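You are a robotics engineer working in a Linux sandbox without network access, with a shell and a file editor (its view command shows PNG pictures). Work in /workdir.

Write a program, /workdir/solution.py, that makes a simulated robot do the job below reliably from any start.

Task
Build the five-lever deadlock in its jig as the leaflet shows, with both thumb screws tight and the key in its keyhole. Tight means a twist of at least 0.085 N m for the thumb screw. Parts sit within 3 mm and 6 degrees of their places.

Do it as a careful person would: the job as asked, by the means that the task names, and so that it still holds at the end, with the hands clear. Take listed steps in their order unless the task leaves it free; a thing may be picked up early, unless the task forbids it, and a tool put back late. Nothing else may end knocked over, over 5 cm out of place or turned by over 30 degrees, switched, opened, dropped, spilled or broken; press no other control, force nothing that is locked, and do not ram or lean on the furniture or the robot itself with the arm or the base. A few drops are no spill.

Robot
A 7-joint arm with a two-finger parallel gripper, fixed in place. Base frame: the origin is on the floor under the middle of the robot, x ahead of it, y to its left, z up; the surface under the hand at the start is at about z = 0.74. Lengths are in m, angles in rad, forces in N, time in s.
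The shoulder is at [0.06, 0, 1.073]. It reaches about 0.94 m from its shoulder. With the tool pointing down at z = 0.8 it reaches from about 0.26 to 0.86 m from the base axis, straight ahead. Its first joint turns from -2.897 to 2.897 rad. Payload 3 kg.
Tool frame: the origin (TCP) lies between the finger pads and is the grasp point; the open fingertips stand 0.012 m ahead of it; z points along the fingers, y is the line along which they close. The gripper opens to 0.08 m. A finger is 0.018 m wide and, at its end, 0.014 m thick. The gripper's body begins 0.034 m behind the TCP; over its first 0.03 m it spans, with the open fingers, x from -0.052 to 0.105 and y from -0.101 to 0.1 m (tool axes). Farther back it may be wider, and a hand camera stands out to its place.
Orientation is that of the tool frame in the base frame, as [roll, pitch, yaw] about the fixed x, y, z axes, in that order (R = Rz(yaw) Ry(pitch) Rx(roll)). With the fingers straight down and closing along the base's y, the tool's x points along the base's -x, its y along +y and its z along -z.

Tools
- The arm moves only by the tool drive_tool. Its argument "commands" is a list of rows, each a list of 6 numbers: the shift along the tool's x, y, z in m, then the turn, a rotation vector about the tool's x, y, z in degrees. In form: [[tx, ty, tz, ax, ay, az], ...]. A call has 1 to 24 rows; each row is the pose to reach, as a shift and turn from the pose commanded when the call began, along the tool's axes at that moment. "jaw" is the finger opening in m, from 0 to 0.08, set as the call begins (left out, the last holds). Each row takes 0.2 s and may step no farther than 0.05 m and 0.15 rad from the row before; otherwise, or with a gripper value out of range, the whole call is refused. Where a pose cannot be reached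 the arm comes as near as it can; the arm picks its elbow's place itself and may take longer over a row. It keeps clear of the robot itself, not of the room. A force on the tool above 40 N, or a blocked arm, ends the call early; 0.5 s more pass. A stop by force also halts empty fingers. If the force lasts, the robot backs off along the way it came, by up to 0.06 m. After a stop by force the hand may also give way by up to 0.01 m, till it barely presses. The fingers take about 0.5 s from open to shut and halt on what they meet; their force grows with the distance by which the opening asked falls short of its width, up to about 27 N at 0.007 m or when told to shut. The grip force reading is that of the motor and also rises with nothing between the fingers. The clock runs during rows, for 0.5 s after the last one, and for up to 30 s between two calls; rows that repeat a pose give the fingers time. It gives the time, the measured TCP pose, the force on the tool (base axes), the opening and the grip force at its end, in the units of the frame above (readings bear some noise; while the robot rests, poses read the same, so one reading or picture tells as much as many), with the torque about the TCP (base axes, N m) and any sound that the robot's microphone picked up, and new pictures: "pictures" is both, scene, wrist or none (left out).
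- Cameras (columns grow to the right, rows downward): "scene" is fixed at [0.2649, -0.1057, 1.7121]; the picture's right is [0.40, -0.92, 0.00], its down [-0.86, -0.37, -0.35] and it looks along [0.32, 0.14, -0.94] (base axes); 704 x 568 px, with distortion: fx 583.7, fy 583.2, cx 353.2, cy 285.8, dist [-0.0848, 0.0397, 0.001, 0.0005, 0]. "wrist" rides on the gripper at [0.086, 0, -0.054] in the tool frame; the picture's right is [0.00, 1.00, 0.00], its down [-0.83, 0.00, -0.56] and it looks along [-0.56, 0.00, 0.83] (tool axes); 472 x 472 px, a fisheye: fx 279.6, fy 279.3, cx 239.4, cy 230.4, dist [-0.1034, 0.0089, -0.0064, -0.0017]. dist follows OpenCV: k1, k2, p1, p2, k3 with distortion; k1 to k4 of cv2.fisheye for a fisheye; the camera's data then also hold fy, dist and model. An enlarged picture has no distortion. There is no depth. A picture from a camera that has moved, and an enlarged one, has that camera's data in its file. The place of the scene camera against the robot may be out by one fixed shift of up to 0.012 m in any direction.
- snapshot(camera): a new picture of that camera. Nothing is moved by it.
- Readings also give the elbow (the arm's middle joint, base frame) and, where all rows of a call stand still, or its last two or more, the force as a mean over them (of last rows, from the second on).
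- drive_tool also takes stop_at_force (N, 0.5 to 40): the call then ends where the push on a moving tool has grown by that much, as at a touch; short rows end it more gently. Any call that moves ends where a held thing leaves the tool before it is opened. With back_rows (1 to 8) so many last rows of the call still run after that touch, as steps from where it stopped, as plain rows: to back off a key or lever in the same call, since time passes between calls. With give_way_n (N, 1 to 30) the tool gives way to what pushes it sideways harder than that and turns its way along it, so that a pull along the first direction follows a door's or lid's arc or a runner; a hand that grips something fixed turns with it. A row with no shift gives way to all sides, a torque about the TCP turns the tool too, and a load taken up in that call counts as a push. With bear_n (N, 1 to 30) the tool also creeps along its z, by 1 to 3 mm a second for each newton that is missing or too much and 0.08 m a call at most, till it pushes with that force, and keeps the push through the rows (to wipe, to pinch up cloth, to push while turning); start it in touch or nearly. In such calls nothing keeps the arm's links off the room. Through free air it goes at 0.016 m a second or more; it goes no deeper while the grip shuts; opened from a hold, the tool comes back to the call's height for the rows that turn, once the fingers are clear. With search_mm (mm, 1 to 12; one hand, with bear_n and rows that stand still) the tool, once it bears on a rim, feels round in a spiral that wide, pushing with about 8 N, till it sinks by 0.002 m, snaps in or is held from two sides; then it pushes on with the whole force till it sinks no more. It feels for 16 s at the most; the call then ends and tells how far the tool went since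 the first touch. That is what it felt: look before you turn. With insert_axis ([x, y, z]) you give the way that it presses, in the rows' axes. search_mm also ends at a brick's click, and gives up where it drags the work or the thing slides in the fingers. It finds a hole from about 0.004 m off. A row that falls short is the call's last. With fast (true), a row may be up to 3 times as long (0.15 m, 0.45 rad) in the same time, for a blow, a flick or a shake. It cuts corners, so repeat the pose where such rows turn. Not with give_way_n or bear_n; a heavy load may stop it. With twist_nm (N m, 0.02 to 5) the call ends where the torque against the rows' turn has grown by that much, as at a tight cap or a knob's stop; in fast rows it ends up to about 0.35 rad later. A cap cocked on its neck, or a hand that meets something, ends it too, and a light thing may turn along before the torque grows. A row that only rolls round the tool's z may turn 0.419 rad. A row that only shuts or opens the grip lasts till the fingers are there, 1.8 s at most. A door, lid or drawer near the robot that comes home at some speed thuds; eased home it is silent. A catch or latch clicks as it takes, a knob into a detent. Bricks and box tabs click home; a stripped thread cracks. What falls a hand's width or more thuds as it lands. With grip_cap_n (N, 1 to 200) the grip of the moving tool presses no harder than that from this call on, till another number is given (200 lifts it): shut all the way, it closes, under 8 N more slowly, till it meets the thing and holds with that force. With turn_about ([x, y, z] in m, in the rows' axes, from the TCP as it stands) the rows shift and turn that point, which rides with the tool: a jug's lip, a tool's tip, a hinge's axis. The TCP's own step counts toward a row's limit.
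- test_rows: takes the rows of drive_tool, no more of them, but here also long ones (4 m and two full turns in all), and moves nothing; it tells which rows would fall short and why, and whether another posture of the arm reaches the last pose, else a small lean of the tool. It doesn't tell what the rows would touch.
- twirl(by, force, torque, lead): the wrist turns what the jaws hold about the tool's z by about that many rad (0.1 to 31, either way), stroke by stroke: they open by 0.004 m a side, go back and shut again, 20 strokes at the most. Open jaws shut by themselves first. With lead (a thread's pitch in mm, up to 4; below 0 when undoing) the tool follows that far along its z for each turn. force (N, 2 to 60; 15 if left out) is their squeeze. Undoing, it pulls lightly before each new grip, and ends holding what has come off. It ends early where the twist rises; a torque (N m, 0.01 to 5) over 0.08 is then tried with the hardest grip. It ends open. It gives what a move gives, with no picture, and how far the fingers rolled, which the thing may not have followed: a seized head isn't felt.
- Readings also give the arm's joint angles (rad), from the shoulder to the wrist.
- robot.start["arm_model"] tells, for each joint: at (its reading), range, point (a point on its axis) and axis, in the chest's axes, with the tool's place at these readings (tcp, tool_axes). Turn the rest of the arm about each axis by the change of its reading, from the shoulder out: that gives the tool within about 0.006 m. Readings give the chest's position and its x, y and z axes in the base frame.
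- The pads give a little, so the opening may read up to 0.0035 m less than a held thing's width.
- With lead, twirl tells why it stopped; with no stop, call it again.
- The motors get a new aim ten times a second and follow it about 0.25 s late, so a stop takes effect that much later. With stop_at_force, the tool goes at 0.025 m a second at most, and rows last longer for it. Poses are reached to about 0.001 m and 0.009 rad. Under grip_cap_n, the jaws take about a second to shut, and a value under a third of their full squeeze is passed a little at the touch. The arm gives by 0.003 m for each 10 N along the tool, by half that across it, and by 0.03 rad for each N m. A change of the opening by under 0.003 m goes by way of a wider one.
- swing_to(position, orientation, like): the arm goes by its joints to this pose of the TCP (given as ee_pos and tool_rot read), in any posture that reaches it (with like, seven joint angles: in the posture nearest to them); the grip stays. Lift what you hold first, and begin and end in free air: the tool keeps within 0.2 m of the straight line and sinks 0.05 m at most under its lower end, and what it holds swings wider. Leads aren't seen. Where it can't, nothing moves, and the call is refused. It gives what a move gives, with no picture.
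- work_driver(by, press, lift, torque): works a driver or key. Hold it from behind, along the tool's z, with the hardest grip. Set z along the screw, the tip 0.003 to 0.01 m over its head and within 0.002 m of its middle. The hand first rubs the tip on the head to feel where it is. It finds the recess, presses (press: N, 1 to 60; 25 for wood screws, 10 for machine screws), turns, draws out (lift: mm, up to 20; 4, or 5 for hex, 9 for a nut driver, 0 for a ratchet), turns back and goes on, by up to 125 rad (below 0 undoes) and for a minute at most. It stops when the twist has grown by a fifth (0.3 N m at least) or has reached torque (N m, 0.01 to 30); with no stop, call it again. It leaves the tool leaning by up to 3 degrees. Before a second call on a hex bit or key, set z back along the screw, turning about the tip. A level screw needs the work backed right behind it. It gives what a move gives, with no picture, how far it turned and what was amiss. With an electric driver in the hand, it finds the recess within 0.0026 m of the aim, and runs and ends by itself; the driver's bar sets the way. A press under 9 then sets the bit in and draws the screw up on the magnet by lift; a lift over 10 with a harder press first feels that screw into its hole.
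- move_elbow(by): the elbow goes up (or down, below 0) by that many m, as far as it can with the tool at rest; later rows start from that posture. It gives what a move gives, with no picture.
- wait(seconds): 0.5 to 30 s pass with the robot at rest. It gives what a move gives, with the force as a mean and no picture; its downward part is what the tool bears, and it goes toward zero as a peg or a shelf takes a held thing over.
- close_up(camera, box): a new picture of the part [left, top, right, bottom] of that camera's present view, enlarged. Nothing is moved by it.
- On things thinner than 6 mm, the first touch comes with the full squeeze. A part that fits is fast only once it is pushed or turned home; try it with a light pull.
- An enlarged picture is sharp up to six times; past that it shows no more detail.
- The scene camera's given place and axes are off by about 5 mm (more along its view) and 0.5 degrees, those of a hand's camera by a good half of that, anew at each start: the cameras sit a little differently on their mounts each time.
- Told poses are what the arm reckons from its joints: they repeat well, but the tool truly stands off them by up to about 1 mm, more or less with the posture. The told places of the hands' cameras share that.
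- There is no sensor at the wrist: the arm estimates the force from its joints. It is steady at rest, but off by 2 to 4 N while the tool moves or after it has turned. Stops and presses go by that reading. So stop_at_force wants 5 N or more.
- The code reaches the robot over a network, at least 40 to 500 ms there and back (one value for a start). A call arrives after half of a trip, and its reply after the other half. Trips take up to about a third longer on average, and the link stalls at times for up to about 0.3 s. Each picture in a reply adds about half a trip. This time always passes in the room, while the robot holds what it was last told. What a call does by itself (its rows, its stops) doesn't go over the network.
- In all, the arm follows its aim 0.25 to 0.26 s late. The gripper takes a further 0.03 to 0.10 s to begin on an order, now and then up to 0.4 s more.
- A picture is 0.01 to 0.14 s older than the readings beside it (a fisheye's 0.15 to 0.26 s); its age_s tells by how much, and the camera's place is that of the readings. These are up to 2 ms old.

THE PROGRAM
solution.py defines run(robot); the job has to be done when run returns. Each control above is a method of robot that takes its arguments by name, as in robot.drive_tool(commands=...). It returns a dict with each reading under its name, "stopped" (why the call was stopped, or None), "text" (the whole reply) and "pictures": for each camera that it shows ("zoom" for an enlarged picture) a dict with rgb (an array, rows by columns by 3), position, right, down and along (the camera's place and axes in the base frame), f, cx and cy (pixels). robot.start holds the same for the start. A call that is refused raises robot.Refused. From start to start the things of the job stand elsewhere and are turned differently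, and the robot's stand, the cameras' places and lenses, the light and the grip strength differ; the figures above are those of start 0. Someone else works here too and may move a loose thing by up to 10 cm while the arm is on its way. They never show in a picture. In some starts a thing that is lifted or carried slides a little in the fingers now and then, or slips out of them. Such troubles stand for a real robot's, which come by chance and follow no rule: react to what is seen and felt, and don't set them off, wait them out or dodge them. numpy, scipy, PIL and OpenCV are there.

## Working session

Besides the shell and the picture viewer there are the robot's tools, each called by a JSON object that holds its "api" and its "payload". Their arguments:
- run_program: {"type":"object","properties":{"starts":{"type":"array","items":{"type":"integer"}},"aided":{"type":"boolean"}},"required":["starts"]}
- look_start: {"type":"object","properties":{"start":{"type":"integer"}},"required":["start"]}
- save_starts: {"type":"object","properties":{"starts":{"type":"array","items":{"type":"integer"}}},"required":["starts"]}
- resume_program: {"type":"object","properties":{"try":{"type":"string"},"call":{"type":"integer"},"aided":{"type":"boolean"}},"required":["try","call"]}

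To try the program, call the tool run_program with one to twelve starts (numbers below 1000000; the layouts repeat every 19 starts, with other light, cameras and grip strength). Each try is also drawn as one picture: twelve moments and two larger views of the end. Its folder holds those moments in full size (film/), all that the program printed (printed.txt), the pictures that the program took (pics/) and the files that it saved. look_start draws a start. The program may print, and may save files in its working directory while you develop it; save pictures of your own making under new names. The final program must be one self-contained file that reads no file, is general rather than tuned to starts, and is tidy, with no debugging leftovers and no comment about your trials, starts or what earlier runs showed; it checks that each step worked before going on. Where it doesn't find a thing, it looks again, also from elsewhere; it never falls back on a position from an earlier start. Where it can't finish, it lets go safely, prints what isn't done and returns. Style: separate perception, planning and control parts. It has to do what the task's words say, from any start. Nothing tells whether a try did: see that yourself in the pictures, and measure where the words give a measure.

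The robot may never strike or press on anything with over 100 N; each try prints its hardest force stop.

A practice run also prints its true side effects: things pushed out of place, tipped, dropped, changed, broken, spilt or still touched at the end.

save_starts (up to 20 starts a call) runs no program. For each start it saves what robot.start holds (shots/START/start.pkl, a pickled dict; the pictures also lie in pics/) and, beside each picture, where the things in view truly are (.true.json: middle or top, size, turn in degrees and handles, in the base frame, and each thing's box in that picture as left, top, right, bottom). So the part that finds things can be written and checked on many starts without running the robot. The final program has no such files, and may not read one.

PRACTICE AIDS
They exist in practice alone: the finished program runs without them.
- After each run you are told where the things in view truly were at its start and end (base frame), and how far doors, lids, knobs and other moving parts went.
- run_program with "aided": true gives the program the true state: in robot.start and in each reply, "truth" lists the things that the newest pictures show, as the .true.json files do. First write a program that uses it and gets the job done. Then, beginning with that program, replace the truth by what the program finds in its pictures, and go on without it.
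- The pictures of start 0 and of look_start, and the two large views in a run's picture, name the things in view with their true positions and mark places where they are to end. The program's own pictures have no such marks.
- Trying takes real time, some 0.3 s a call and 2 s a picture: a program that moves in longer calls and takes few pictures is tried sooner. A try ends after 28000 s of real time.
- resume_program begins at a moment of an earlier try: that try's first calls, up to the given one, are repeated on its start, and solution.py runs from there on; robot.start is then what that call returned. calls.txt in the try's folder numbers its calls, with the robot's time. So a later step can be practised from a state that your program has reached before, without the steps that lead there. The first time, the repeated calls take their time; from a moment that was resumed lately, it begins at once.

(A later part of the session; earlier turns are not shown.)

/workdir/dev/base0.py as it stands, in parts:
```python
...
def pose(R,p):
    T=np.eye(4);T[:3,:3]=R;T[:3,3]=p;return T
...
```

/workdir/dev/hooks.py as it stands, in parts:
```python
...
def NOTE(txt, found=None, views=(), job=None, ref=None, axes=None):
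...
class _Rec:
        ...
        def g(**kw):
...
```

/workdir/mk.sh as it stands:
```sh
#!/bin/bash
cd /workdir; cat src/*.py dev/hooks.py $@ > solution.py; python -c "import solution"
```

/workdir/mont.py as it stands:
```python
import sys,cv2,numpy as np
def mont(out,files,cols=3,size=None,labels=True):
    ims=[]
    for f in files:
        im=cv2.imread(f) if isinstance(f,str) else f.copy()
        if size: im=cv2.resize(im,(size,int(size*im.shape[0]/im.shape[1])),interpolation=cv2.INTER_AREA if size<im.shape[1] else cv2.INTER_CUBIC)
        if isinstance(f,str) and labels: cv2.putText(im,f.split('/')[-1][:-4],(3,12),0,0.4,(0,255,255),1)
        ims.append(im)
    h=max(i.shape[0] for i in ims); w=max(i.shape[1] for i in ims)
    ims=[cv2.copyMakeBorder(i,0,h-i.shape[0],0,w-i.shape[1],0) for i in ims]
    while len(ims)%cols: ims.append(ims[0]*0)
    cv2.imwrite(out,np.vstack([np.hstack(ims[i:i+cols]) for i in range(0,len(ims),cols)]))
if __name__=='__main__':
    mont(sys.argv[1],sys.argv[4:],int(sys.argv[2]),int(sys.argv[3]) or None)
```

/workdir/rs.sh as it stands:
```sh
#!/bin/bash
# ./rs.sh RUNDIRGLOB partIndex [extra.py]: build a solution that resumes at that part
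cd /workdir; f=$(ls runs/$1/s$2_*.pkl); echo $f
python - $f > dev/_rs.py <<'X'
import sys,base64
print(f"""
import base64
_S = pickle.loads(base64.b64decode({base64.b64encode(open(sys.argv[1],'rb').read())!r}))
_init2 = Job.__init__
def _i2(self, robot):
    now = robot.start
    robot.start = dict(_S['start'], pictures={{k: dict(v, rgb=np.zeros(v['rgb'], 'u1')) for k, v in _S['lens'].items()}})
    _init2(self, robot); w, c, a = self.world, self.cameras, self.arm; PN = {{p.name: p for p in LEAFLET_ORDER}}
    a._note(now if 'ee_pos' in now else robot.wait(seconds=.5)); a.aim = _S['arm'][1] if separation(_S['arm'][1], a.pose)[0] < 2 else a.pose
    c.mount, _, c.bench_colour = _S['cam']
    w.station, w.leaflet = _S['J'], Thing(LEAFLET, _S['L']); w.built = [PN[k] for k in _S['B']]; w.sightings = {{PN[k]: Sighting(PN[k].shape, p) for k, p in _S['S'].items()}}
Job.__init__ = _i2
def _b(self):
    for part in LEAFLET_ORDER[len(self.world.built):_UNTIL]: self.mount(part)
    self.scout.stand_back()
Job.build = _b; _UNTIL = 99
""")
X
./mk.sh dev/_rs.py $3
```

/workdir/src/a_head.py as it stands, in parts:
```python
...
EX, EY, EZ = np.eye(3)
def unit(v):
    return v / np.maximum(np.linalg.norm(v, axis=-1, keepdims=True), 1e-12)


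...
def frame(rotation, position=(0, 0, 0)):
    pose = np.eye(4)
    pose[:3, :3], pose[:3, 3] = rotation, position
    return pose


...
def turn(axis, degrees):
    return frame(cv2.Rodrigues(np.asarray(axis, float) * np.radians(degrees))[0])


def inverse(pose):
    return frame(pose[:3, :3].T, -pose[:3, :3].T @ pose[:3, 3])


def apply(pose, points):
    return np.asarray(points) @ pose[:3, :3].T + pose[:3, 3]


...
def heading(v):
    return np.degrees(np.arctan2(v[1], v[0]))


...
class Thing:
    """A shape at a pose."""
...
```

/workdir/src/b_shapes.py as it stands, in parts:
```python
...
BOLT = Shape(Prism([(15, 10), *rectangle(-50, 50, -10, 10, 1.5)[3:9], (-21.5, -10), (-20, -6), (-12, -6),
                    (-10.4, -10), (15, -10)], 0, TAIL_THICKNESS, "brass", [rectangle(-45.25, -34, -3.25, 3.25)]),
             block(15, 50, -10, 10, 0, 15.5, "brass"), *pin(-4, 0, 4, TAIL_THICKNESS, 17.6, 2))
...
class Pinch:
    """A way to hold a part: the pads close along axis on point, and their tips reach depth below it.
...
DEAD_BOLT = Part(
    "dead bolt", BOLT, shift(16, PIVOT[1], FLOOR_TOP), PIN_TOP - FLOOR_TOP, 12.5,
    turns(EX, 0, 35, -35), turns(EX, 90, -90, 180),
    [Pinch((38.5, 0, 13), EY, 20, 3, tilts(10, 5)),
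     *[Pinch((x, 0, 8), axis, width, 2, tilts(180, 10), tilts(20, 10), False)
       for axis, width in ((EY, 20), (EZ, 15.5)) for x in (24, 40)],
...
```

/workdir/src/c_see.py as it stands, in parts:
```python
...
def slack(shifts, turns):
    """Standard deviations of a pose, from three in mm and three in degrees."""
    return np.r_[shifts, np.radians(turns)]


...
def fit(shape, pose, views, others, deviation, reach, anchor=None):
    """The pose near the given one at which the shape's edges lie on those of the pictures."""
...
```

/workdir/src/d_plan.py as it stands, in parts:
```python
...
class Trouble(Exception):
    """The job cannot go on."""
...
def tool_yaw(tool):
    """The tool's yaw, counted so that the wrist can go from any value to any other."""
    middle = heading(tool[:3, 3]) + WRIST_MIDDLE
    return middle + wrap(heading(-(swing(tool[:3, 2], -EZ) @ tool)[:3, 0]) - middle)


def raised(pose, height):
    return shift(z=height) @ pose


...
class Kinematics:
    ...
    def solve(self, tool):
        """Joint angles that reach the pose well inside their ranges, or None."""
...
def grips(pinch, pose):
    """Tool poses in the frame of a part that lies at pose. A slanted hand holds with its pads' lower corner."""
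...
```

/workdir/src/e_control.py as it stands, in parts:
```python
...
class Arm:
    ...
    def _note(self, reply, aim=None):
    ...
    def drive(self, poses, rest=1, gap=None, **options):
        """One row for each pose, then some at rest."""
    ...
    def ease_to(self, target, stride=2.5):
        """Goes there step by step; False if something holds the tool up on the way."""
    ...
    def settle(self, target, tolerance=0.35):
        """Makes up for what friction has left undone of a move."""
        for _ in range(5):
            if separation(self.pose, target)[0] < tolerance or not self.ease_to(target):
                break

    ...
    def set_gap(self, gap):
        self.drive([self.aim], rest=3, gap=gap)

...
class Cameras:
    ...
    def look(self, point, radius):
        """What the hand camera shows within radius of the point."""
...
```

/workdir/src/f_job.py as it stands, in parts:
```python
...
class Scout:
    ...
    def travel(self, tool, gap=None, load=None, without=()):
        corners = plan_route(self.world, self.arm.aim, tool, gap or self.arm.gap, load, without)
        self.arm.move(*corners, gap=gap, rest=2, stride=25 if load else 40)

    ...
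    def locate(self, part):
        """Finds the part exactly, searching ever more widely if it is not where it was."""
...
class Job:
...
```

```bash
cd /workdir && cat src/c_see.py; cat dev/hooks.py
```

```text
# =============================================================================
# Perception
# =============================================================================


def ramp(value, zero, one):
    return np.clip((value - zero) / (one - zero), 0, 1)


def sample(image, pixels):
    """The image read between its pixels; pixels has two axes before the last."""
    pixels = pixels.astype("f4")
    return cv2.remap(image, pixels[..., 0], pixels[..., 1], cv2.INTER_LINEAR, borderMode=cv2.BORDER_REPLICATE)


def camera_pose(picture):
    axes = np.column_stack([picture["right"], picture["down"], picture["along"]])
    return frame(Rotation.from_matrix(axes).as_matrix(), 1000 * np.asarray(picture["position"]))


# Colours as multiples of the bench's: ranges of log(red / green), log(blue / green) and brightness.
COLOURS = {
    "bench": [((-0.04, 0.04), (-0.05, 0.05), (0.2, 9))],
    "wood": [((0.25, 0.45), (-0.36, -0.08), (0.2, 1.6))],
    "slate": [((-0.08, 0.045), (0.1, 0.27), (0.3, 1.4))],
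    "brass": [((0.05, 0.7), (-9, -0.39), (0.15, 9)), ((0.05, 0.29), (-9, -0.04), (1.45, 9))],
    "steel": [((0.05, 0.18), (0.03, 0.19), (0.62, 9))],
    "paper": [((0.06, 0.2), (0.0, 0.19), (0.62, 9))],
    "chrome": [((0.04, 0.27), (-0.2, 0.14), (0.3, 9))],
    "white": [((0.06, 0.2), (0.0, 0.17), (0.95, 9))],
    "black": [((0.04, 0.22), (0.02, 0.25), (-1, 0.72)), ((-0.2, 0.22), (-0.12, 0.3), (-1, 0.24))],
    "red": [((0.65, 9), (-0.25, 0.3), (0.3, 9))],
    "green": [((-9, -0.2), (-0.7, -0.1), (0.3, 9))],
    "blue": [((-9, -0.2), (0.3, 9), (0.3, 9))],
}


def likeness(material, colour):
    """How much a colour, given as a multiple of the bench's, looks like the material (0 to 1)."""
    red, green, blue = np.moveaxis(np.log(colour + 0.05), -1, 0)
    measures = (red - green, 0.03), (blue - green, 0.04), (colour.max(-1), 0.1)
    return np.max([np.min([ramp(np.minimum(value - low, high - value), -soft, soft)
                           for (value, soft), (low, high) in zip(measures, ranges)], axis=0)
                   for ranges in COLOURS[material]], axis=0)


def bench_colour(rgb):
    """The commonest green of a wide picture."""
    pixels = cv2.blur(np.asarray(rgb, "f4"), (5, 5))[::4, ::4].reshape(-1, 3) + 1
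    tint = np.log(pixels[:, [0, 2]] / pixels[:, 1:2])
    green = tint.sum(1) <= min(-0.12, np.percentile(tint.sum(1), 50))
    if green.sum() < 50:
        return np.median(pixels, axis=0)
    counts, *bounds = np.histogram2d(*tint[green].T, 60, [(-0.7, 0.5)] * 2)
    peak = np.unravel_index(cv2.GaussianBlur(counts, (3, 3), 0).argmax(), counts.shape)
    mode = [bound[k] + 0.01 for bound, k in zip(bounds, peak)]
    return np.median(pixels[np.abs(tint - mode).max(1) < 0.04], axis=0)


class View:
    """An undistorted picture, where its camera and the tool stood, and the parts of the hand that were in the way."""

    def __init__(self, picture, pose, bench_colour=1.0, tool=None, hand=()):
        self.rgb = cv2.GaussianBlur(np.asarray(picture["rgb"], "f4"), (0, 0), 0.8)
        self.focus, self.centre = picture["f"], np.array([picture["cx"], picture["cy"]]) - 0.5
        self.pose, self.bench_colour, self.tool, self.hand = pose, bench_colour, tool, hand

    @property
    def eye(self):
        return self.pose[:3, 3]

    @cached_property
    def colour(self):
        return (self.rgb / self.bench_colour).astype("f4")

    @cached_property
    def gradient(self):
        """Colour slopes along columns and rows, in multiples of what grain alone gives."""
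        slopes = [cv2.Sobel(self.rgb, cv2.CV_32F, dx, 1 - dx, scale=1 / 8) for dx in (1, 0)]
        grain = np.percentile(np.linalg.norm(slopes[0][::3, ::3], axis=2), 35)
        floor = 0.25 + 1.6 * grain + 0.004 * self.rgb.mean(2, keepdims=True)
        return [(slope / floor).astype("f4") for slope in slopes]

    def project(self, points):
        local = apply(inverse(self.pose), points)
        return local[..., :2] / np.maximum(local[..., 2:], 1) * self.focus + self.centre

    def scale(self, points):
        """Pixels per mm at these points."""
        return self.focus / np.maximum(dot(points - self.eye, self.pose[:3, 2]), 1)

    def border(self, pixels):
        """How far inside the picture these pixels are."""
        return np.minimum(pixels, np.array(self.rgb.shape[1::-1]) - 1 - pixels).min(-1)

    def without(self, things):
        """The picture's colours with the hand and these things painted over in the bench's colour."""
        colour = self.colour.copy()
        for thing in (*things, *self.hand):
            for prism in thing.shape.prisms:
                corners = np.clip(self.project(apply(thing.pose, prism.corners)), -2e4, 2e4)
                cv2.fillConvexPoly(colour, cv2.convexHull(corners.astype(np.int32)), (1, 1, 1))
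        return colour

    def shows(self, points, others=()):
        """Which points are in the picture and hidden neither by the hand nor by the other things."""
        shown = self.border(self.project(points)) > 2
        for thing, margin in [*zip(self.hand, [1.0] * len(self.hand)), *zip(others, [0.0] * len(others))]:
            if shown.any():
                ahead = points[shown] + (0 if margin else 3) * unit(self.eye - points[shown])
                shown[shown] = ~thing.hides(ahead, self.eye, margin)
        return shown

    def agreement(self, materials, pixels):
        """The likeness of each row of pixels to the material of that row."""
        colours = sample(self.colour, pixels)
        result = np.zeros(pixels.shape[:2])
        for material in set(materials):
            result[materials == material] = likeness(material, colours[materials == material])
        return result


class EdgeScan:
    """The picture edges found on short lines across the edges of a thing, up to reach mm to each side."""

    BINS = 81
    CAMERA_PLAY = 0.3

    def __init__(self, thing, views, others, reach, most):
        self.offsets = np.linspace(-reach, reach, self.BINS)
        self.views = views
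        scans = [self._scan(thing, view, others, most) for view in views]
        self.sight = np.concatenate([np.full(len(scan[0]), k) for k, scan in enumerate(scans)])
        self.point, self.across, self.blur, self.nearest, self.weight = map(np.concatenate, zip(*scans))

    def __len__(self):
        return len(self.point)

    def _scan(self, thing, view, others, most):
        edges = thing.shape.edges_seen_from(apply(inverse(thing.pose), view.eye), most)
        edges = edges[view.shows(apply(thing.pose, edges.lifted), others)].thinned(most)
        point = apply(thing.pose, edges.point)
        if not len(point):
            return point, point, np.zeros(0), np.zeros((0, self.BINS)), np.zeros((0, self.BINS))
        tangent, way = edges.tangent @ thing.pose[:3, :3].T, edges.way @ thing.pose[:3, :3].T
        across = unit(np.cross(tangent, point - view.eye))
        across *= np.where(dot(across, way) > 0, -1, 1)[:, None]
        line = view.project(point[:, None] + self.offsets[:, None] * across[:, None])
        along = unit(view.project(point + 0.05 * tangent) - view.project(point))[:, None]
        normal = along[..., ::-1] * (1, -1)
        normal *= np.sign(dot(normal, line[:, -1:] - line[:, :1]))[..., None]
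        dx, dy = (sum(sample(slope, line + k * along) for k in (-1.5, 0, 1.5)) / 3 for slope in view.gradient)
        steep, askew = (np.linalg.norm(dx * d[..., :1] + dy * d[..., 1:], axis=2) for d in (normal, along))
        strength = np.maximum(steep - 1.5 * askew, 0) ** 2
        weight = 0.8 * strength / (1 + strength) + 0.2 * strength / (25 + strength)
        weight *= 0.35 + 0.65 * view.agreement(edges.material, line - 2.2 * normal)
        return point, across, np.maximum(0.25, 0.9 / view.scale(point)), *self._nearest_peaks(steep, weight)

    def _nearest_peaks(self, steep, weight):
        before, after = np.roll(steep, 1, 1), np.roll(steep, -1, 1)
        peak = (steep > before) & (steep >= after) & (weight > 0.2)
        peak[:, [0, -1]] = False
        fraction = np.clip(0.5 * (before - after) / np.minimum(before - 2 * steep + after, -1e-6), -1, 1)
        place = self.offsets + fraction * (self.offsets[1] - self.offsets[0])
        bins = np.arange(self.BINS)
        left = np.maximum.accumulate(np.where(peak, bins, -1000), 1)
        right = np.minimum.accumulate(np.where(peak, bins, 1000)[:, ::-1], 1)[:, ::-1]
        chosen = np.clip(np.where(bins - left <= right - bins, left, right), 0, self.BINS - 1)
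        return np.take_along_axis(place, chosen, 1), np.take_along_axis(weight * peak, chosen, 1)

    def slopes(self, anchor):
        """How far each sample moves across its edge for shifts and turns along the anchor's axes."""
        across = self.across @ anchor[:3, :3]
        return np.c_[across, np.cross(apply(inverse(anchor), self.point), across)]

    def camera_slopes(self):
        """The same for shifts and turns of each view's camera."""
        return [-self.slopes(view.pose) * (self.sight == k)[:, None] for k, view in enumerate(self.views)]

    def misses(self, moves):
        """For samples moved that far: the way to the nearest picture edge, and that edge's weight."""
        bins = (moves - self.offsets[0]) / (self.offsets[1] - self.offsets[0]) + 0.5
        cells = np.clip(bins, 0, self.BINS - 1).astype(int) + self.BINS * np.arange(len(self))
        return self.nearest.ravel()[cells] - moves, self.weight.ravel()[cells]

    def support(self, moves):
        miss, weight = self.misses(moves)
        return weight * np.exp(-0.5 * (miss / np.maximum(self.blur, self.offsets[-1] / 10)) ** 2)

    def solve(self, slopes, state, starts, loose):
        """The change of the unknowns that fits best, and the share of the samples that bears it out.

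        The unknowns are counted in standard deviations and now stand at state. The cameras of the
        first loose views may stand a little off their told places.
        """
        reach, unknowns = self.offsets[-1], len(state)
        slopes = np.hstack([slopes, *[self.CAMERA_PLAY * s[:, :2] for s in self.camera_slopes()[:loose]]])
        state = np.r_[state, np.zeros(2 * loose)]
        spread = np.minimum(1, 0.3 * reach / np.maximum(np.sqrt((slopes ** 2).mean(0)), 1e-9))
        change = np.random.default_rng(0).normal(size=(starts, len(state))) * spread
        change[0] = 0
        for share in np.geomspace(0.3, 0.06, 7):
            moves = change @ slopes.T
            miss, weight = self.misses(moves)
            tolerance = np.maximum(self.blur, share * reach)
            weight = weight / (1 + (miss / tolerance) ** 2) ** 2 * 150 / (len(self) * tolerance ** 2)
            normal = (weight[:, None] * slopes.T) @ slopes + np.eye(len(state))
            change = np.linalg.solve(normal, ((weight * (miss + moves)) @ slopes - state)[..., None])[..., 0]
        support = self.support(change @ slopes.T).mean(1)
        best = np.argmax(support - 0.003 * ((state + change) ** 2).sum(1))
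        return change[best, :unknowns], support[best]


def slack(shifts, turns):
    """Standard deviations of a pose, from three in mm and three in degrees."""
    return np.r_[shifts, np.radians(turns)]


def moved(pose, anchor, step):
    """The pose after a step along and about the anchor's axes."""
    return anchor @ nudged(np.eye(4), step) @ inverse(anchor) @ pose


@dataclass(eq=False, frozen=True)
class Sighting(Thing):
    """A fitted pose, with the shares of the shape's edges and faces that the pictures bear out."""

    edges: float = 0.0
    faces: float = 0.0

    @property
    def quality(self):
        return self.edges * ramp(self.faces, 0.1, 0.7)

    def levelled(self):
        pose = shift(*self.middle) @ swing(self.pose[:3, 2], EZ) @ shift(*-self.middle) @ self.pose
        return Sighting(self.shape, pose, self.edges, self.faces)


def face_agreement(thing, views, others):
    """The share of the visible faces that has the right colour, for the material that does worst."""
    materials, values = [], []
    for view in views:
        skin = thing.shape.skin_seen_from(apply(inverse(thing.pose), view.eye), 150)
        skin = skin[view.shows(apply(thing.pose, skin.point), others)]
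        if len(skin):
            materials += list(skin.material)
            values += list(view.agreement(skin.material, view.project(apply(thing.pose, skin.point))[:, None])[:, 0])
    materials, values = np.array(materials), np.array(values)
    return min((values[materials == m].mean() for m in set(materials) if np.mean(materials == m) > 0.1), default=0.0)


def fit(shape, pose, views, others, deviation, reach, anchor=None):
    """The pose near the given one at which the shape's edges lie on those of the pictures."""
    anchor = shift(*apply(pose, shape.middle)) if anchor is None else anchor
    state, thing = np.zeros(6), Thing(shape, pose)
    loose = len(views) if np.ptp([view.eye for view in views], axis=0).max() > 1 else 0
    for length, starts in ((reach, 48), (max(reach / 2, 1.5), 16), (1.5, 4)):
        scan = EdgeScan(thing, views, others, length, 220)
        if len(scan) < 25:
            return Sighting(shape, pose)
        slopes = scan.slopes(anchor @ shift(*(state * deviation)[:3])) * deviation
        change, support = scan.solve(slopes, state, starts, loose)
        state += change
        thing = Thing(shape, moved(pose, anchor, state * deviation))
    return Sighting(shape, thing.pose, support, face_agreement(thing, views, others))


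def best_of(sightings):
    return max(sightings, key=lambda sighting: sighting.quality, default=None)


def find_pads(views):
    """How far the open pads are seen to stand off the tool frame; None if they cannot be made out."""
    tool = views[0].tool
    found = best_of(fit(OPEN_PADS, tool @ shift(x, y), views, (), slack((4, 4, 4), (0.1, 0.1, 0.1)), 5, tool)
                    for x, y in product((0, -6, 6), (0, -3, 3, -6, 6)))
    return (inverse(tool) @ found.pose)[:3, 3] if found.quality > 0.45 else None


def find_jig(view, rough):
    """The jig's pose, from one that may be out by some centimetres."""
    starts = [rough @ shift(x, y) for x, y in product((0, -11, 11, -22, 22), repeat=2)]
    return best_of(fit(JIG, start, [view], (), slack((6, 6, 2), (0.01, 0.01, 2)), 10) for start in starts).pose


def calibrate(jig_pose, views):
    """Fits the jig together with the correction that the hand camera's pose needs in all these views."""
    deviation = np.r_[slack((6, 6, 4), (0.1, 0.1, 2)), slack((2.5, 2.5, 5), (0.3, 0.3, 0.3))]
    state, jig, cameras = np.zeros(12), Thing(JIG, jig_pose), [view.pose for view in views]
    for reach, starts in ((9, 200), (6, 100), (3, 40), (1.5, 10), (1.5, 1)):
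        scan = EdgeScan(jig, views, (), reach, 250)
        slopes = np.c_[scan.slopes(jig.pose), sum(scan.camera_slopes())] * deviation
        change, support = scan.solve(slopes, state, starts, 0)
        state += change
        jig = Thing(JIG, moved(jig_pose, jig_pose, (state * deviation)[:6]))
        correction = nudged(np.eye(4), (state * deviation)[6:])
        for view, camera in zip(views, cameras):
            view.pose = camera @ correction
    return Sighting(JIG, jig.pose, support, face_agreement(jig, views, ())), correction


class Chart:
    """What some views show of a level rectangle, as if seen from straight above."""

    def __init__(self, views, plane, half_size, ignored=()):
        self.views, self.plane, self.half_size = views, plane, np.array(half_size, float)
        self.pictures = [view.without(ignored) for view in views]

    def colours(self, height, pitch):
        x, y = np.meshgrid(*[np.arange(-half, half, pitch) for half in self.half_size])
        points = apply(self.plane, np.stack([x, y, np.full_like(x, height)], -1))
        colours, best = np.ones(points.shape, "f4"), np.zeros(x.shape)
        for view, picture in zip(self.views, self.pictures):
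            pixels = view.project(points)
            border = view.border(pixels)
            better = border > best
            colours[better], best[better] = sample(picture, pixels)[better], border[better]
        return colours

    def views_of(self, point, radius):
        """The view that shows this place best, and the next one if it shows enough of it."""
        margins = {view: view.border(view.project(point)) / view.scale(point) for view in self.views}
        best, *others = sorted(margins, key=margins.get, reverse=True)
        return [best] + [view for view in others if margins[view] > 0.7 * radius][:2]

    def guesses(self, shape, attitude, yaws, count):
        """The poses in this attitude at which the shape's colours are met best."""
        pitch = np.clip(shape.radius / 24, 1.3, 6)
        skin = shape.skin_seen_from(1e4 * attitude[2, :3], 4000)
        points = apply(attitude, skin.point - shape.middle)
        lift = -apply(attitude, shape.corners - shape.middle)[:, 2].min()
        colours = self.colours(lift + points[:, 2].mean(), pitch)
        names, counts = np.unique(skin.material, return_counts=True)
        maps = {names[k]: likeness(names[k], colours).astype("f4")
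                for k in np.argsort(-counts) if counts[k] > 0.1 * len(skin)}
        scores = np.array([self._match(maps, skin.material, apply(turn(EZ, yaw), points) / pitch) for yaw in yaws])
        poses = []
        while len(poses) < count and scores.max() > 0.2:
            k, row, column = np.unravel_index(scores.argmax(), scores.shape)
            place = np.array([column, row]) * pitch - self.half_size
            poses.append(self.plane @ shift(*place, lift) @ turn(EZ, yaws[k]) @ attitude @ shift(*-shape.middle))
            scores[abs(wrap(yaws - yaws[k])) < 50, max(row - 9, 0):row + 10, max(column - 9, 0):column + 10] = 0
        return poses

    @staticmethod
    def _match(maps, materials, cells):
        """For each place: how well every material is met, while the main one ends at the outline."""
        half = int(np.abs(cells[:, :2]).max()) + 7
        columns, rows = np.round(cells[:, :2] + half).astype(int).T
        kernels = {name: np.zeros((2 * half + 1,) * 2, "f4") for name in maps}
        for name, kernel in kernels.items():
            np.add.at(kernel, (rows[materials == name], columns[materials == name]), 1 / np.sum(materials == name))
        gap = cv2.distanceTransform((sum(kernels.values()) == 0).astype(np.uint8), cv2.DIST_L2, 3)
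        ring = (gap > 2.5) & (gap < 5.5)
        kernels[next(iter(maps))] -= 0.7 * ring / ring.sum()
        return np.min([cv2.filter2D(maps[name], -1, kernels[name], borderType=cv2.BORDER_CONSTANT)
                       for name in maps], axis=0)


def find_station(view):
    """The pose of the work station, by the jig between its two trays; None if it is not in the picture."""
    chart = Chart([view], shift(300, 0, BENCH_HEIGHT), (800, 1100))
    guesses = chart.guesses(STATION, np.eye(4), np.arange(0, 360, 5), 2)
    found = best_of(fit(STATION, pose, [view], (), slack((12, 12, 0.1), (0.01, 0.01, 3)), 25) for pose in guesses)
    return found.pose if found and found.quality > 0.25 else None


def find_leaflet(views, station):
    """The leaflet stands somewhere behind the jig; it is found by the lower margin of its sheet."""
    chart = Chart(views, station @ shift(0, 230, BENCH_TOP), (480, 130))
    margin = Shape(block(-210, 210, 0, 20, 0, 1, "paper"), block(-210, 210, -15, 0, 0, 1, "bench"), spacing=2)
    guesses = chart.guesses(margin, np.eye(4), np.arange(-20, 21, 2), 2)
    found = max((fit(LEAFLET, pose, views, (), slack((15, 6, 0.1), (0.01, 0.01, 2)), 20) for pose in guesses),
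                key=lambda sighting: sighting.edges, default=None)
    return found if found and found.edges > 0.3 else None


def along_ray(shape, pose, views, others):
    """The pose, slid along the first view's line of sight to where the other views agree with it best."""
    ray = unit(views[0].eye - apply(pose, shape.middle))
    slides = np.arange(-36, 37, 6)
    scores = np.array([face_agreement(Thing(shape, shift(*slide * ray) @ pose), views[1:], others) for slide in slides])
    best = np.flatnonzero(scores >= scores.max() - 0.05)
    return shift(*slides[best[len(best) // 2]] * ray) @ pose


def search(part, chart, others, hints=(), tumbled=False):
    """The best sighting that does not hang in the air, from the hinted poses and those that the chart suggests."""
    shape, loose = part.shape, slack((5, 5, 8), (7, 7, 8))

    def views_of(pose):
        return chart.views_of(apply(pose, shape.middle), shape.radius)

    found = [fit(shape, pose, views_of(pose), others, loose, 7) for pose in hints]
    for attitude in part.attitudes + (part.tumbles if tumbled else []):
        yaws = np.arange(0, 360, 360 if part.round and abs(attitude[2, 2]) > 0.99 else 12)
        for pose in chart.guesses(shape, attitude, yaws, 3):
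            views = views_of(pose)
            sighting = fit(shape, pose, views[:1], others if len(views) == 1 else (), loose, 7)
            if len(views) == 1:
                found.append(sighting)
            elif sighting.quality > 0.25:
                found.append(fit(shape, along_ray(shape, sighting.pose, views, ()), views, others, loose, 7))
    grounded = [sighting for sighting in found if any(other.clearance(sighting, 5) < 5 for other in others)]
    return best_of(grounded) or best_of(found) or Sighting(shape, np.eye(4))


def find_in_hand(held, view, others):
    """The held thing as the view shows it, in the tool frame. It can only slide and turn in the plane of the pads."""
    pose, anchor = view.tool @ held.pose, view.tool @ shift(z=FINGERTIP - 2)
    snug = slack((2, 0.7, 1.5), (0.7, 4, 0.7))
    found = fit(held.shape, pose, [view], others, snug, 4, anchor)
    if found.edges < 0.5:
        starts = [anchor @ shift(x) @ turn(EY, pitch) @ inverse(anchor) @ pose
                  for x, pitch in product((0, -6, 6), (0, -10, 10, -24, 24))]
        rough = [fit(held.shape, start, [view], others, 2 * snug, 6, anchor) for start in starts]
        found = max(found, *rough, key=lambda sighting: sighting.edges + 0.05 * (sighting is found))
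    return Sighting(held.shape, inverse(view.tool) @ found.pose, found.edges, found.faces)


# ---- dev hooks
import pickle, traceback, time
np.set_printoptions(precision=1, suppress=True, linewidth=200)
_N = [0]; _LOG = []
def overlay(v,things,k=1.0,txt='',others=(),gam=.75):
    im=cv2.resize((255*(np.clip(v.rgb[...,::-1],0,255)/255.)**gam).astype('u1'),None,fx=k,fy=k,interpolation=cv2.INTER_CUBIC if k>1 else cv2.INTER_AREA)
    for t in things:
        e=t.shape.edges_seen_from(apply(inverse(t.pose),v.eye),300)
        if not len(e): continue
        ok=v.shows(apply(t.pose,e.lifted),others)
        for p,o in zip(v.project(apply(t.pose,e.point)),ok):
            if abs(p).max()<5e3: cv2.circle(im,tuple(np.round(((p+.5)*k-.5)*16).astype(int).tolist()),11,(0,255,0) if o else (0,0,255),-1,cv2.LINE_AA,4)
    cv2.putText(im,txt,(3,18),0,.7,(0,255,255),2);return im
def NOTE(txt, found=None, views=(), job=None, ref=None, axes=None):
    _N[0] += 1; job = job or _JOB[0]; arm = job.arm
    J = job.world.station if job.world.station is not None else np.eye(4)
    s = f"{_N[0]} c{len(_LOG)} {txt}"
    def rel(a, b, ax):
        d = step_between(a, b); return f"{d[:3] @ ax[:3,:3]}{np.degrees(d[3:]) @ ax[:3,:3]}"
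    if found is not None:
        L = inverse(J) @ found.pose
        s += f" e{found.edges:.2f} f{found.faces:.2f} " + (f"{L[:3,3]} y{heading(L[:3,0]):.1f} t{found.tilt:.1f}" if ref is None else "d" + rel(ref, found.pose, axes))
    elif ref is not None:
        s += f" err{rel(ref, arm.pose, J)} F{arm.force @ J[:3,:3]} gap {arm.gap:.1f}"
    open('notes.txt', 'a').write(' '.join(s.split()).replace('[ ','[').replace(' ]',']') + '\n')
    for k, v in enumerate(views):
        cv2.imwrite(f'n{_N[0]:03d}_{k}.jpg', overlay(v, [found] if found is not None else [], 1, f"{_N[0]} {txt}"))
class _Rec:
    def __init__(s, r): s._r = r; s.start = r.start; s.Refused = r.Refused; s.t = 0
    def __getattr__(s, n):
        f = getattr(s._r, n)
        def g(**kw):
            try: r = f(**kw)
            except s.Refused as e:
                _LOG.append((n, kw, str(e))); NOTE(f'REFUSED {n} {e}'); raise
            _LOG.append((n, kw, r)); s.t = r.get('time', s.t)
            if r.get('stopped') and 'asked for' not in r['stopped']: NOTE(f"STOPPED {n} {r['stopped'][:140 if n=='twirl' else 70]} F{r.get('contact_force')}")
            for k in r:
                if 'sound' in k or 'hear' in k: NOTE(f"SOUND {k} {r[k]}")
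            return r
        return g
_JOB = [None]; _init = Job.__init__
def _i(self, robot): _JOB[0] = self; _init(self, robot)
Job.__init__ = _i
_run = run
def run(robot):
    r = _Rec(robot); t = time.process_time()
    try: _run(r)
    except Exception: print(traceback.format_exc()[-500:])
    print(f'sim {r.t:.0f} s, cpu {time.process_time()-t:.0f} s, {len(_LOG)} calls')
    pickle.dump((robot.start, _LOG), open('log.pkl', 'wb'))
_plan = Job.plan
def _p(self, part, *a):
    w = self.world
    pickle.dump((w.station, w.leaflet.pose, {p.name: s.pose for p, s in w.sightings.items()}, [p.name for p in w.built], part.name, {k: v for k, v in self.arm.robot.start.items() if k != 'pictures'}), open(f'w{_N[0]:03d}.pkl', 'wb'))
    r = _plan(self, part, *a); tr = r[-1] if isinstance(r, tuple) else r
    NOTE(f"PLAN {describe(tr, w)}")
    return r
def describe(tr, w):
    return f"{tr.part.name} to {apply(inverse(w.station),tr.goal[:3,3]).round()} p{tr.part.pinches.index(tr.pinch)} cost{tr.cost:.0f} o{tr.opening-tr.pinch.width:.0f} f{tr.fall:.1f} t{angle((tr.source@tr.grip)[:3,2],-EZ):.0f}/{angle((tr.goal@tr.grip)[:3,2],-EZ):.0f} y{tool_yaw(tr.source@tr.grip)-w.facing:.0f}/{tool_yaw(tr.goal@tr.grip)-w.facing:.0f} {[b.name for b in tr.blockers] or ''}"
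Job.plan = _p

_mount = Job.mount
def _m(self, part):
    w, c, a = self.world, self.cameras, self.arm
    lens = {k: {**v, 'rgb': v['rgb'].shape} for k, v in c.lenses.items()}
    pickle.dump(dict(J=w.station, L=w.leaflet.pose, S={p.name: s.pose for p, s in w.sightings.items()}, B=[p.name for p in w.built], cam=(c.mount, None, c.bench_colour), lens=lens, arm=(None, a.aim), start={k: v for k, v in a.robot.start.items() if k not in ('pictures', 'truth')}), open(f's{LEAFLET_ORDER.index(part):02d}_{len(_LOG)}.pkl', 'wb'))
    return _mount(self, part)
Job.mount = _m
```

```bash
cd /workdir && cat dev/x6.py; cat dev/core.py; for s in 52 56; do ls runs/022_start$s/s0*; grep -E "inspect dead|PLAN" runs/022_start$s/notes.txt | head -4; done; ls runs | tail -5
```

```text
def _x(self, part):
    arm, w, f = self.arm, self.world, self.fitter; J = w.station
    self.scout.locate(DEAD_BOLT); seen = w.sightings[DEAD_BOLT]
    pinch = Pinch((38, 0, 8), EY, 20, 2 if abs(apply(inverse(J) @ seen.pose, (40, 0, 0))[1]) < 50 else 7)
    grip = min(grips(pinch, seen.pose), key=lambda g: g[0, 0])
    tool = seen.pose @ grip
    self.scout.travel(raised(tool, 25), gap=30); arm.ease_to(tool, 5); arm.settle(tool); F0 = arm.force; arm.set_gap(0)
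    B = seen.pose; T0 = arm.pose; held = inverse(T0) @ B
    def say(t, pic=False):
        s = f"{t} F{(arm.force - F0) @ B[:3,:3]} tcp{apply(inverse(B), arm.pose[:3,3]) - apply(inverse(B), T0[:3,3])} g{arm.gap:.1f}"
        if pic:
            v = self.cameras.look(apply(arm.pose @ held, BOLT.middle), 60); o = find_in_hand(Thing(BOLT, held), v, ()); P = v.tool @ o.pose
            s += f" bolt{np.degrees(step_between(np.eye(4), inverse(B) @ P)[3:])} head{apply(inverse(B) @ P, (40,0,0))} e{o.edges:.2f}"
            NOTE(t, Sighting(BOLT, P), [v], self)
        print(s)
    piv = B @ shift(-45)
    def at(p, y=0): return piv @ turn(EZ, y) @ turn(EY, -p) @ inverse(piv) @ T0
    def go(T):
        arm.drive([T], rest=2); arm.aim = T
    try:
        for way, n in (((1,0,0),4), ((0,-.8,0),4), ((1,0,0),4), ((0,0,1),3)):
            way = B[:3,:3] @ np.array(way, float); d = 4*way
            for k in range(n):
                for _ in range(4):
                    d = d + np.clip(.3*(33*way + (arm.force - F0)), -5, 5)
                    y = heading(apply(inverse(B @ shift(-38)), arm.pose[:3,3]))
                    go(frame(at(0, y)[:3,:3], arm.pose[:3,3] + d))
                T = arm.aim; arm._note(arm.robot.wait(seconds=15)); arm.aim = T
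                say(f"{way @ B[:3,:3]}", k == n-1)
            go(frame(arm.aim[:3,:3], arm.pose[:3,3])); say('rest')
    except Mishap as e: print(e); say('end', True)
    raise Trouble('x')
Job.mount = _x
Job.give_up = Job.report = lambda *a: None
import os;os.environ['OMP_NUM_THREADS']=os.environ['OPENBLAS_NUM_THREADS']='1'
import glob,pickle,sys,time
for _f in sorted(glob.glob('/workdir/src/*.py')): exec(compile(open(_f).read(),_f,'exec'))
sys.path.insert(0,'/workdir')
from mont import mont
np.set_printoptions(precision=2,suppress=True,linewidth=200)
def overlay(v,things,k=1.0,txt='',others=(),gam=.75):
    im=cv2.resize((255*(np.clip(v.rgb[...,::-1],0,255)/255.)**gam).astype('u1'),None,fx=k,fy=k,interpolation=cv2.INTER_CUBIC if k>1 else cv2.INTER_AREA)
    for t in things:
        e=t.shape.edges_seen_from(apply(inverse(t.pose),v.eye),500)
        if not len(e): continue
        ok=v.shows(apply(t.pose,e.lifted),others)
        for p,o in zip(v.project(apply(t.pose,e.point)),ok):
            if abs(p).max()<5e3: cv2.circle(im,tuple(np.round(((p+.5)*k-.5)*16).astype(int).tolist()),11,(0,255,0) if o else (0,0,255),-1,cv2.LINE_AA,4)
    cv2.putText(im,txt,(3,14),0,.5,(0,255,255),1);return im
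def load(i): return pickle.load(open(f'/workdir/data/{i}.pkl','rb'))
def mm(T): T=T.copy();T[:3,3]*=1e3;return T
def show(T): return f"{T[:3,3].round(1)} yaw {heading(T[:3,0]):.1f} tilt {angle(T[:3,2],EZ):.1f}"
SH={'lock case':CASE,'bolt keep':KEEP,'dead bolt':BOLT,'cover plate':COVER,'thumb screw':SCREW,'spacer plate':SPACER,'lever key':KEY,**{c+' lever':s for c,s in LEVERS.items()}}
def views_of(i,D=None):
    D=D or load(i);J,dX=pickle.load(open('/workdir/dev/cal.pkl','rb'))[i];out={};bc=bench_colour(D['log'][2]['pic']['rgb'])
    for e in D['log']:
        if e['cam']=='wrist':
            T=camera_pose(e['pic'])@inverse(mm(D['X']))
            out.setdefault(e['name'],[]).append(View(e['pic'],camera_pose(e['pic'])@dX,bc,T,hand=[Thing(fingers(round(e['gap']*1e3)),T),Thing(PALM,T)]))
    return D,J,out
def undist(p):
    K=np.array([[p['f'],0,p['cx']],[0,p['fy'],p['cy']],[0,0,1]]);K2=K.copy();K2[1,1]=p['f'];q=dict(p);q['rgb']=cv2.undistort(p['rgb'],K,np.array(p['dist']),None,K2);return q
from types import SimpleNamespace as NS
exec((lambda s:s[s.index('def describe'):s.index('Job.plan = _p')])(open('/workdir/dev/hooks.py').read()))
PN={p.name:p for p in LEAFLET_ORDER}
def wload(pat):
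    J,L,S,B,n,st=pickle.load(open(sorted(glob.glob('/workdir/runs/'+pat))[-1],'rb'))
    w=World(Arm(NS(start=st)).kinematics);w.station=J;w.leaflet=Thing(LEAFLET,L);w.sightings={PN[k]:Sighting(PN[k].shape,p) for k,p in S.items()};w.built=[PN[k] for k in B]
    return w,PN[n]
def rlog(pat): return pickle.load(open(glob.glob('/workdir/runs/'+pat+'/log.pkl')[0],'rb'))
def why(w,part,goals=None,final=True,n=8):
    P=TransferPlanner(w,part,w.sightings[part].pose);names=['neigh/own','leaf','bench','jig','trays','leaf2']+[p.name for p in w.sightings if p is not part]
    f=lambda r:'IK' if r[0]==-np.inf else {names[k]:round(float(r[k]),1) for k in np.flatnonzero(r<1.5)}
    for t in sorted(P._candidates(goals or [w.seat(part)],final),key=lambda t:t.cost)[:n]:
        o,r=P._pick_room(t.source@t.grip,t.pinch.width);ok=P._assess(t,part.fall if final else 12,final);t.fall=(part.fall if final else 12) if t.fall is None else t.fall
        print('  ',ok,describe(t,w),f(r),f(w.room(raised(t.goal@t.grip,t.fall),t.release_gap,P.things)))
def sload(pat):
    S=pickle.load(open(sorted(glob.glob('/workdir/runs/'+pat))[-1],'rb'));w=World(Arm(NS(start=S['start'])).kinematics);w.station=S['J']
    w.leaflet=Thing(LEAFLET,S['L']);w.sightings={PN[k]:Sighting(PN[k].shape,p) for k,p in S['S'].items()};w.built=[PN[k] for k in S['B']]
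    return w,S
@lru_cache(2)
def _rl(run): return rlog(run)[1],sload(run+'/s00*.pkl')[1],{int(l.split()[0]):int(l.split()[1][1:]) for l in open(glob.glob('/workdir/runs/'+run+'/notes.txt')[0])}
def nviews(run,note,count=1):
    "the last views taken before that note"
    L,S,N=_rl(run);out=[];gap=80
    for n,kw,r in L[:N[note]]:
        if isinstance(r,str): continue
        gap=r.get('finger_gap',gap/1e3)*1e3
        if 'ee_pos' in r: T=frame(Rotation.from_euler('xyz',r['tool_rot']).as_matrix(),1000*np.array(r['ee_pos']))
        if n=='close_up' and kw['camera']=='wrist': out.append((r['pictures']['zoom'],gap,T))
    V=[]
    for p,g,T in out[-count:]:
        V.append(View(p,T@S['cam'][0],S['cam'][2],T,(Thing(fingers(round(g)),T),Thing(PALM,T))))
    return V
runs/022_start52/s00_32.pkl
17 c40 inspect dead bolt e0.57 f0.89 [16.3 18.1 -1.1] y-114.8 t2.2
18 c40 PLAN dead bolt to [75. -180. -10.] p0 cost0 o14 f0.0 t0/0 y-25/-25
26 c66 inspect dead bolt e0.59 f0.91 [15.9 17.8 -1.2] y-116.4 t2.0
27 c66 PLAN dead bolt to [75. -180. -10.] p0 cost1 o14 f0.0 t10/10 y-26/-26
runs/022_start56/s00_32.pkl
runs/022_start56/s01_68.pkl
17 c36 PLAN lock case to [0. 0. 0.] p0 cost3 o14 f0.0 t0/0 y-37/-90
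29 c76 inspect dead bolt e0.62 f0.96 [52.2 64.5 -0.5] y117.6 t2.0
30 c76 PLAN dead bolt to [-50. -180. -10.] p0 cost0 o14 f0.0 t0/0 y28/28
39 c105 inspect dead bolt e0.61 f0.97 [52.5 65.4 -0.4] y116.9 t2.1
022_start55
022_start56
023_start56
024_start56
025_start56
```

```bash
cd /workdir && grep -h "^sim" runs/022_start*/printed.txt | tr '\n' ';'; cat > dev/x7.py <<'E'

def _x(self, part):
    arm, w, f = self.arm, self.world, self.fitter; J = w.station
    self.scout.locate(DEAD_BOLT); seen = w.sightings[DEAD_BOLT]
    pinch = Pinch((42, 0, 8), EY, 20, 1)
    grip = min(grips(pinch, seen.pose), key=lambda g: g[0, 0])
    tool = seen.pose @ grip
    print(tool_yaw(tool) - heading(tool[:3,3]), w.kinematics.solve(tool))
    self.scout.travel(raised(tool, 25), gap=30); arm.ease_to(tool, 5); arm.settle(tool)
    def wait(s):
        T = arm.aim; r = arm._note(arm.robot.wait(seconds=s)); arm.aim = T; return r
    r = wait(1); F0 = arm.force; M0 = np.array(r['wrist_torque']); arm.set_gap(0); t0 = r['time']
    held = [Thing(BOLT, inverse(arm.pose) @ seen.pose)]
    def say(r):
        v = self.cameras.look(apply(arm.pose @ held[0].pose, BOLT.middle), 60); o = fit(BOLT, arm.pose @ held[0].pose, [v], (), slack((2,2,.3),(.5,.5,3)), 4); P = o.pose
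        held[0] = Thing(BOLT, inverse(arm.pose) @ P); L = inverse(J) @ P
        print(f"t{r['time']-t0:.0f} F{(arm.force - F0) @ P[:3,:3]} M{r['wrist_torque'][2]-M0[2]:.2f} tcp{apply(inverse(P), arm.pose[:3,3])} g{arm.gap:.1f} {L[:3,3]} y{heading(L[:3,0]):.1f} x{(32.5-L[1,3])/L[1,0]:.1f} e{o.edges:.2f}")
        NOTE('x', o, [v], self); return heading(L[:3,0])
    side = -1; R = arm.aim[:3,:3]; d = np.zeros(3); yaw = 0
    try:
        for k in range(16):
            for _ in range(14):
                way = (arm.pose @ held[0].pose)[:3,:3] @ unit(np.array([0.15, side, 0.]))
                d = d + np.clip(.3*(32*way + (arm.force - F0)), -5, 5)
                yaw += np.clip(1.2 * (r['wrist_torque'][2] - M0[2] + .4*side), -1.5, 1.5)
                T = frame(turn(EZ, yaw)[:3,:3] @ R, arm.pose[:3,3] + d); arm.drive([T], rest=1); arm.aim = T
                r = wait(1.5)
            y = say(r)
            if y > 0 or y < -177: break
    except Mishap as e: print(e); say(r)
    arm.drive([frame(arm.aim[:3,:3], arm.pose[:3,3])]); say(r)
    raise Trouble('x')
Job.mount = _x
Job.give_up = Job.report = lambda *a: None
E
./rs.sh 022_start52 00 dev/x7.py
```

```text
sim 1141 s, cpu 440 s, 608 calls;sim 1395 s, cpu 112 s, 788 calls;sim 1661 s, cpu 114 s, 810 calls;sim 1387 s, cpu 687 s, 683 calls;sim 778 s, cpu 167 s, 418 calls;sim 572 s, cpu 123 s, 348 calls;sim 1174 s, cpu 94 s, 700 calls;sim 520 s, cpu 52 s, 284 calls;sim 1602 s, cpu 174 s, 839 calls;sim 1890 s, cpu 1309 s, 929 calls;sim 1688 s, cpu 111 s, 871 calls;sim 488 s, cpu 48 s, 289 calls;runs/022_start52/s00_32.pkl
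```

{"api": "resume_program", "payload": {"try": "022_start52", "call": 32}}

```text
start 52: the program ran to its end; ended at 310 s after 156 calls; force stops 1, the hardest at 40 N; side effects: none; picture: runs/026_start52/film.png
truly, at the start (base frame, m): lock case middle [0.331, 0.535, 0.76], turned -174.0 degrees; bolt keep middle [0.621, 0.538, 0.75], turned -152.0 degrees; dead bolt middle [0.536, 0.487, 0.758], turned -160.0 degrees; red lever middle [0.691, 0.339, 0.759], turned -45.0 degrees; white lever middle [0.586, 0.356, 0.759], turned -46.0 degrees; blue lever middle [0.73, 0.381, 0.759], turned -43.0 degrees; black lever middle [0.647, 0.295, 0.759], turned -45.0 degrees; green lever middle [0.635, 0.389, 0.759], turned -49.0 degrees; spacer plate middle [0.678, 0.435, 0.759], turned -50.0 degrees; cover plate middle [0.454, 0.689, 0.759], turned -45.0 degrees; lever key middle [0.773, 0.409, 0.784], turned -45.0 degrees; thumb screw middle [0.557, 0.606, 0.75], turned -71.0 degrees; thumb screw middle [0.406, 0.411, 0.75], turned -53.0 degrees; detent ring middle [0.621, 0.123, 0.752], turned -45.0 degrees; contact rotor middle [0.66, 0.083, 0.757], turned -45.0 degrees; face cap middle [0.679, 0.164, 0.753], turned -45.0 degrees
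truly, at the end (base frame, m): lock case middle [0.331, 0.535, 0.76], turned -174.0 degrees; bolt keep middle [0.621, 0.538, 0.75], turned -152.0 degrees; dead bolt middle [0.531, 0.491, 0.758], turned -171.0 degrees; red lever middle [0.691, 0.339, 0.759], turned -45.0 degrees; white lever middle [0.586, 0.356, 0.759], turned -46.0 degrees; blue lever middle [0.73, 0.381, 0.759], turned -43.0 degrees; black lever middle [0.647, 0.295, 0.759], turned -45.0 degrees; green lever middle [0.635, 0.389, 0.759], turned -49.0 degrees; spacer plate middle [0.678, 0.435, 0.759], turned -50.0 degrees; cover plate middle [0.454, 0.689, 0.759], turned -45.0 degrees; lever key middle [0.773, 0.409, 0.784], turned -45.0 degrees; thumb screw middle [0.557, 0.606, 0.75], turned -71.0 degrees; thumb screw middle [0.406, 0.411, 0.75], turned -53.0 degrees; rivet middle [0.269, 0.687, 0.765], turned -45.0 degrees; rivet middle [0.303, 0.721, 0.765], turned -45.0 degrees; locking bar middle [0.235, 0.721, 0.76], turned -45.0 degrees
156.57756792155982 [ 0.8  0.7  0.   1.8  0.   0.6 -2.7]
t50 F[-4.7 31.   0.9] M0.11 tcp[42.6 -0.4 18.7] g19.9 [14.6 17.1 -1.6] y-121.2 x-18.0 e0.56
t98 F[-0.7 31.2  4.5] M0.20 tcp[43.9 -0.5 18.5] g20.2 [12.7 16.8 -1.6] y-125.0 x-19.2 e0.56
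t147 F[-7.7 28.  -6.2] M0.30 tcp[44.9 -0.6 19. ] g20.4 [11.7 17.1 -1.1] y-125.7 x-19.0 e0.60
t196 F[ 1.1 32.  -2.7] M0.06 tcp[46.5 -0.8 19. ] g20.8 [10.4 16.3  3.2] y-126.1 x-20.0 e0.35
stopped in row 2: the held thing left the tool; the commanded pose is now the measured one
t231 F[-0.  -1.8  1.6] M-0.22 tcp[47.3  0.9 19. ] g0.0 [-12.4  13.9  10.3] y-132.0 x-25.0 e0.04
t231 F[ 0.1 -1.2  1.7] M-0.22 tcp[46.4  0.9 19. ] g0.0 [-13.1  13.   10.5] y-132.2 x-26.3 e0.05
sim 310 s, cpu 2 s, 156 calls
```

```bash
cd /workdir && ls runs/026_start52/*.jpg; python mont.py pics/a.png 3 520 runs/026_start52/n001_0.jpg runs/026_start52/n001_1.jpg runs/026_start52/n004_0.jpg; python -c "import mujoco"
```

```text
runs/026_start52/n001_0.jpg
runs/026_start52/n001_1.jpg
runs/026_start52/n002_0.jpg
runs/026_start52/n004_0.jpg
runs/026_start52/n005_0.jpg
runs/026_start52/n006_0.jpg
runs/026_start52/n008_0.jpg
runs/026_start52/n009_0.jpg
```

View /workdir/pics/a.png

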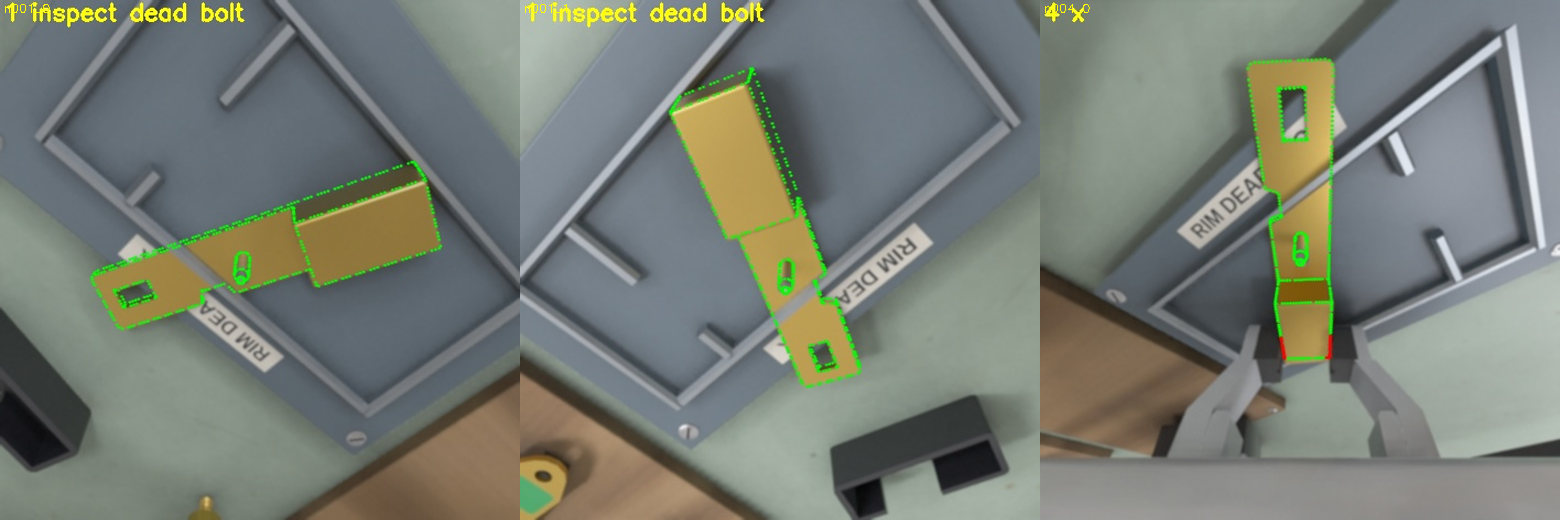

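```bash
cd /workdir && python -c "import mujoco; print(mujoco.__version__)" 2>&1 | tail -1; grep -E "waggle|STOP|MISHAP" runs/022_start52/notes.txt | head -12 | cut -c1-200
```

```text
3.10.0
21 c53 waggle [17. 17.7 -1.3] y-115 p0.5 err[-0.5 0.3 -1.1][-0.1 -0.2 -0.4] F[1.1 -1.5 -4.3] gap 19.5
23 c56 STOPPED drive_tool stopped in row 6: the held thing left the tool; the commanded pose is F[-0.9, -7.0, 14.2]
24 c56 MISHAP stopped in row 6: the held thing left the tool; the commanded pose is now the measured one
30 c79 STOPPED drive_tool stopped in row 7: the force on the tool passed its limit at 40 N (the F[-1.3, 1.4, 1.2]
31 c79 MISHAP stopped in row 7: the force on the tool passed its limit at 40 N (the readings are from after the stop); the commanded pose is now the measured one
37 c102 waggle [16.2 18.1 -1.2] y-117 p0.1 err[-0.7 -0.7 -1.8][-0.1 0.1 -0.1] F[0.7 -1.6 -3.7] gap 19.5
39 c106 MISHAP the dead bolt is still caught
45 c131 waggle [16. 17.4 -1.4] y-118 p-0.2 err[0.1 0.8 -0.9][0.2 -0.1 -0.1] F[3.5 1.7 -1.1] gap 19.5
47 c134 STOPPED drive_tool stopped in row 5: the held thing left the tool; the commanded pose is F[3.5, 0.1, 0.5]
48 c134 MISHAP stopped in row 5: the held thing left the tool; the commanded pose is now the measured one
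49 c135 STOPPED drive_tool stopped in row 2: the force on the tool passed its limit at 40 N (the F[1.8, 1.0, -0.5]
55 c164 waggle [15.6 17.2 -1.2] y-118 p0.0 err[-0.1 0.2 -0.8][-0.1 -0.2 -0.1] F[4.5 -0.1 -0.2] gap 19.5
```

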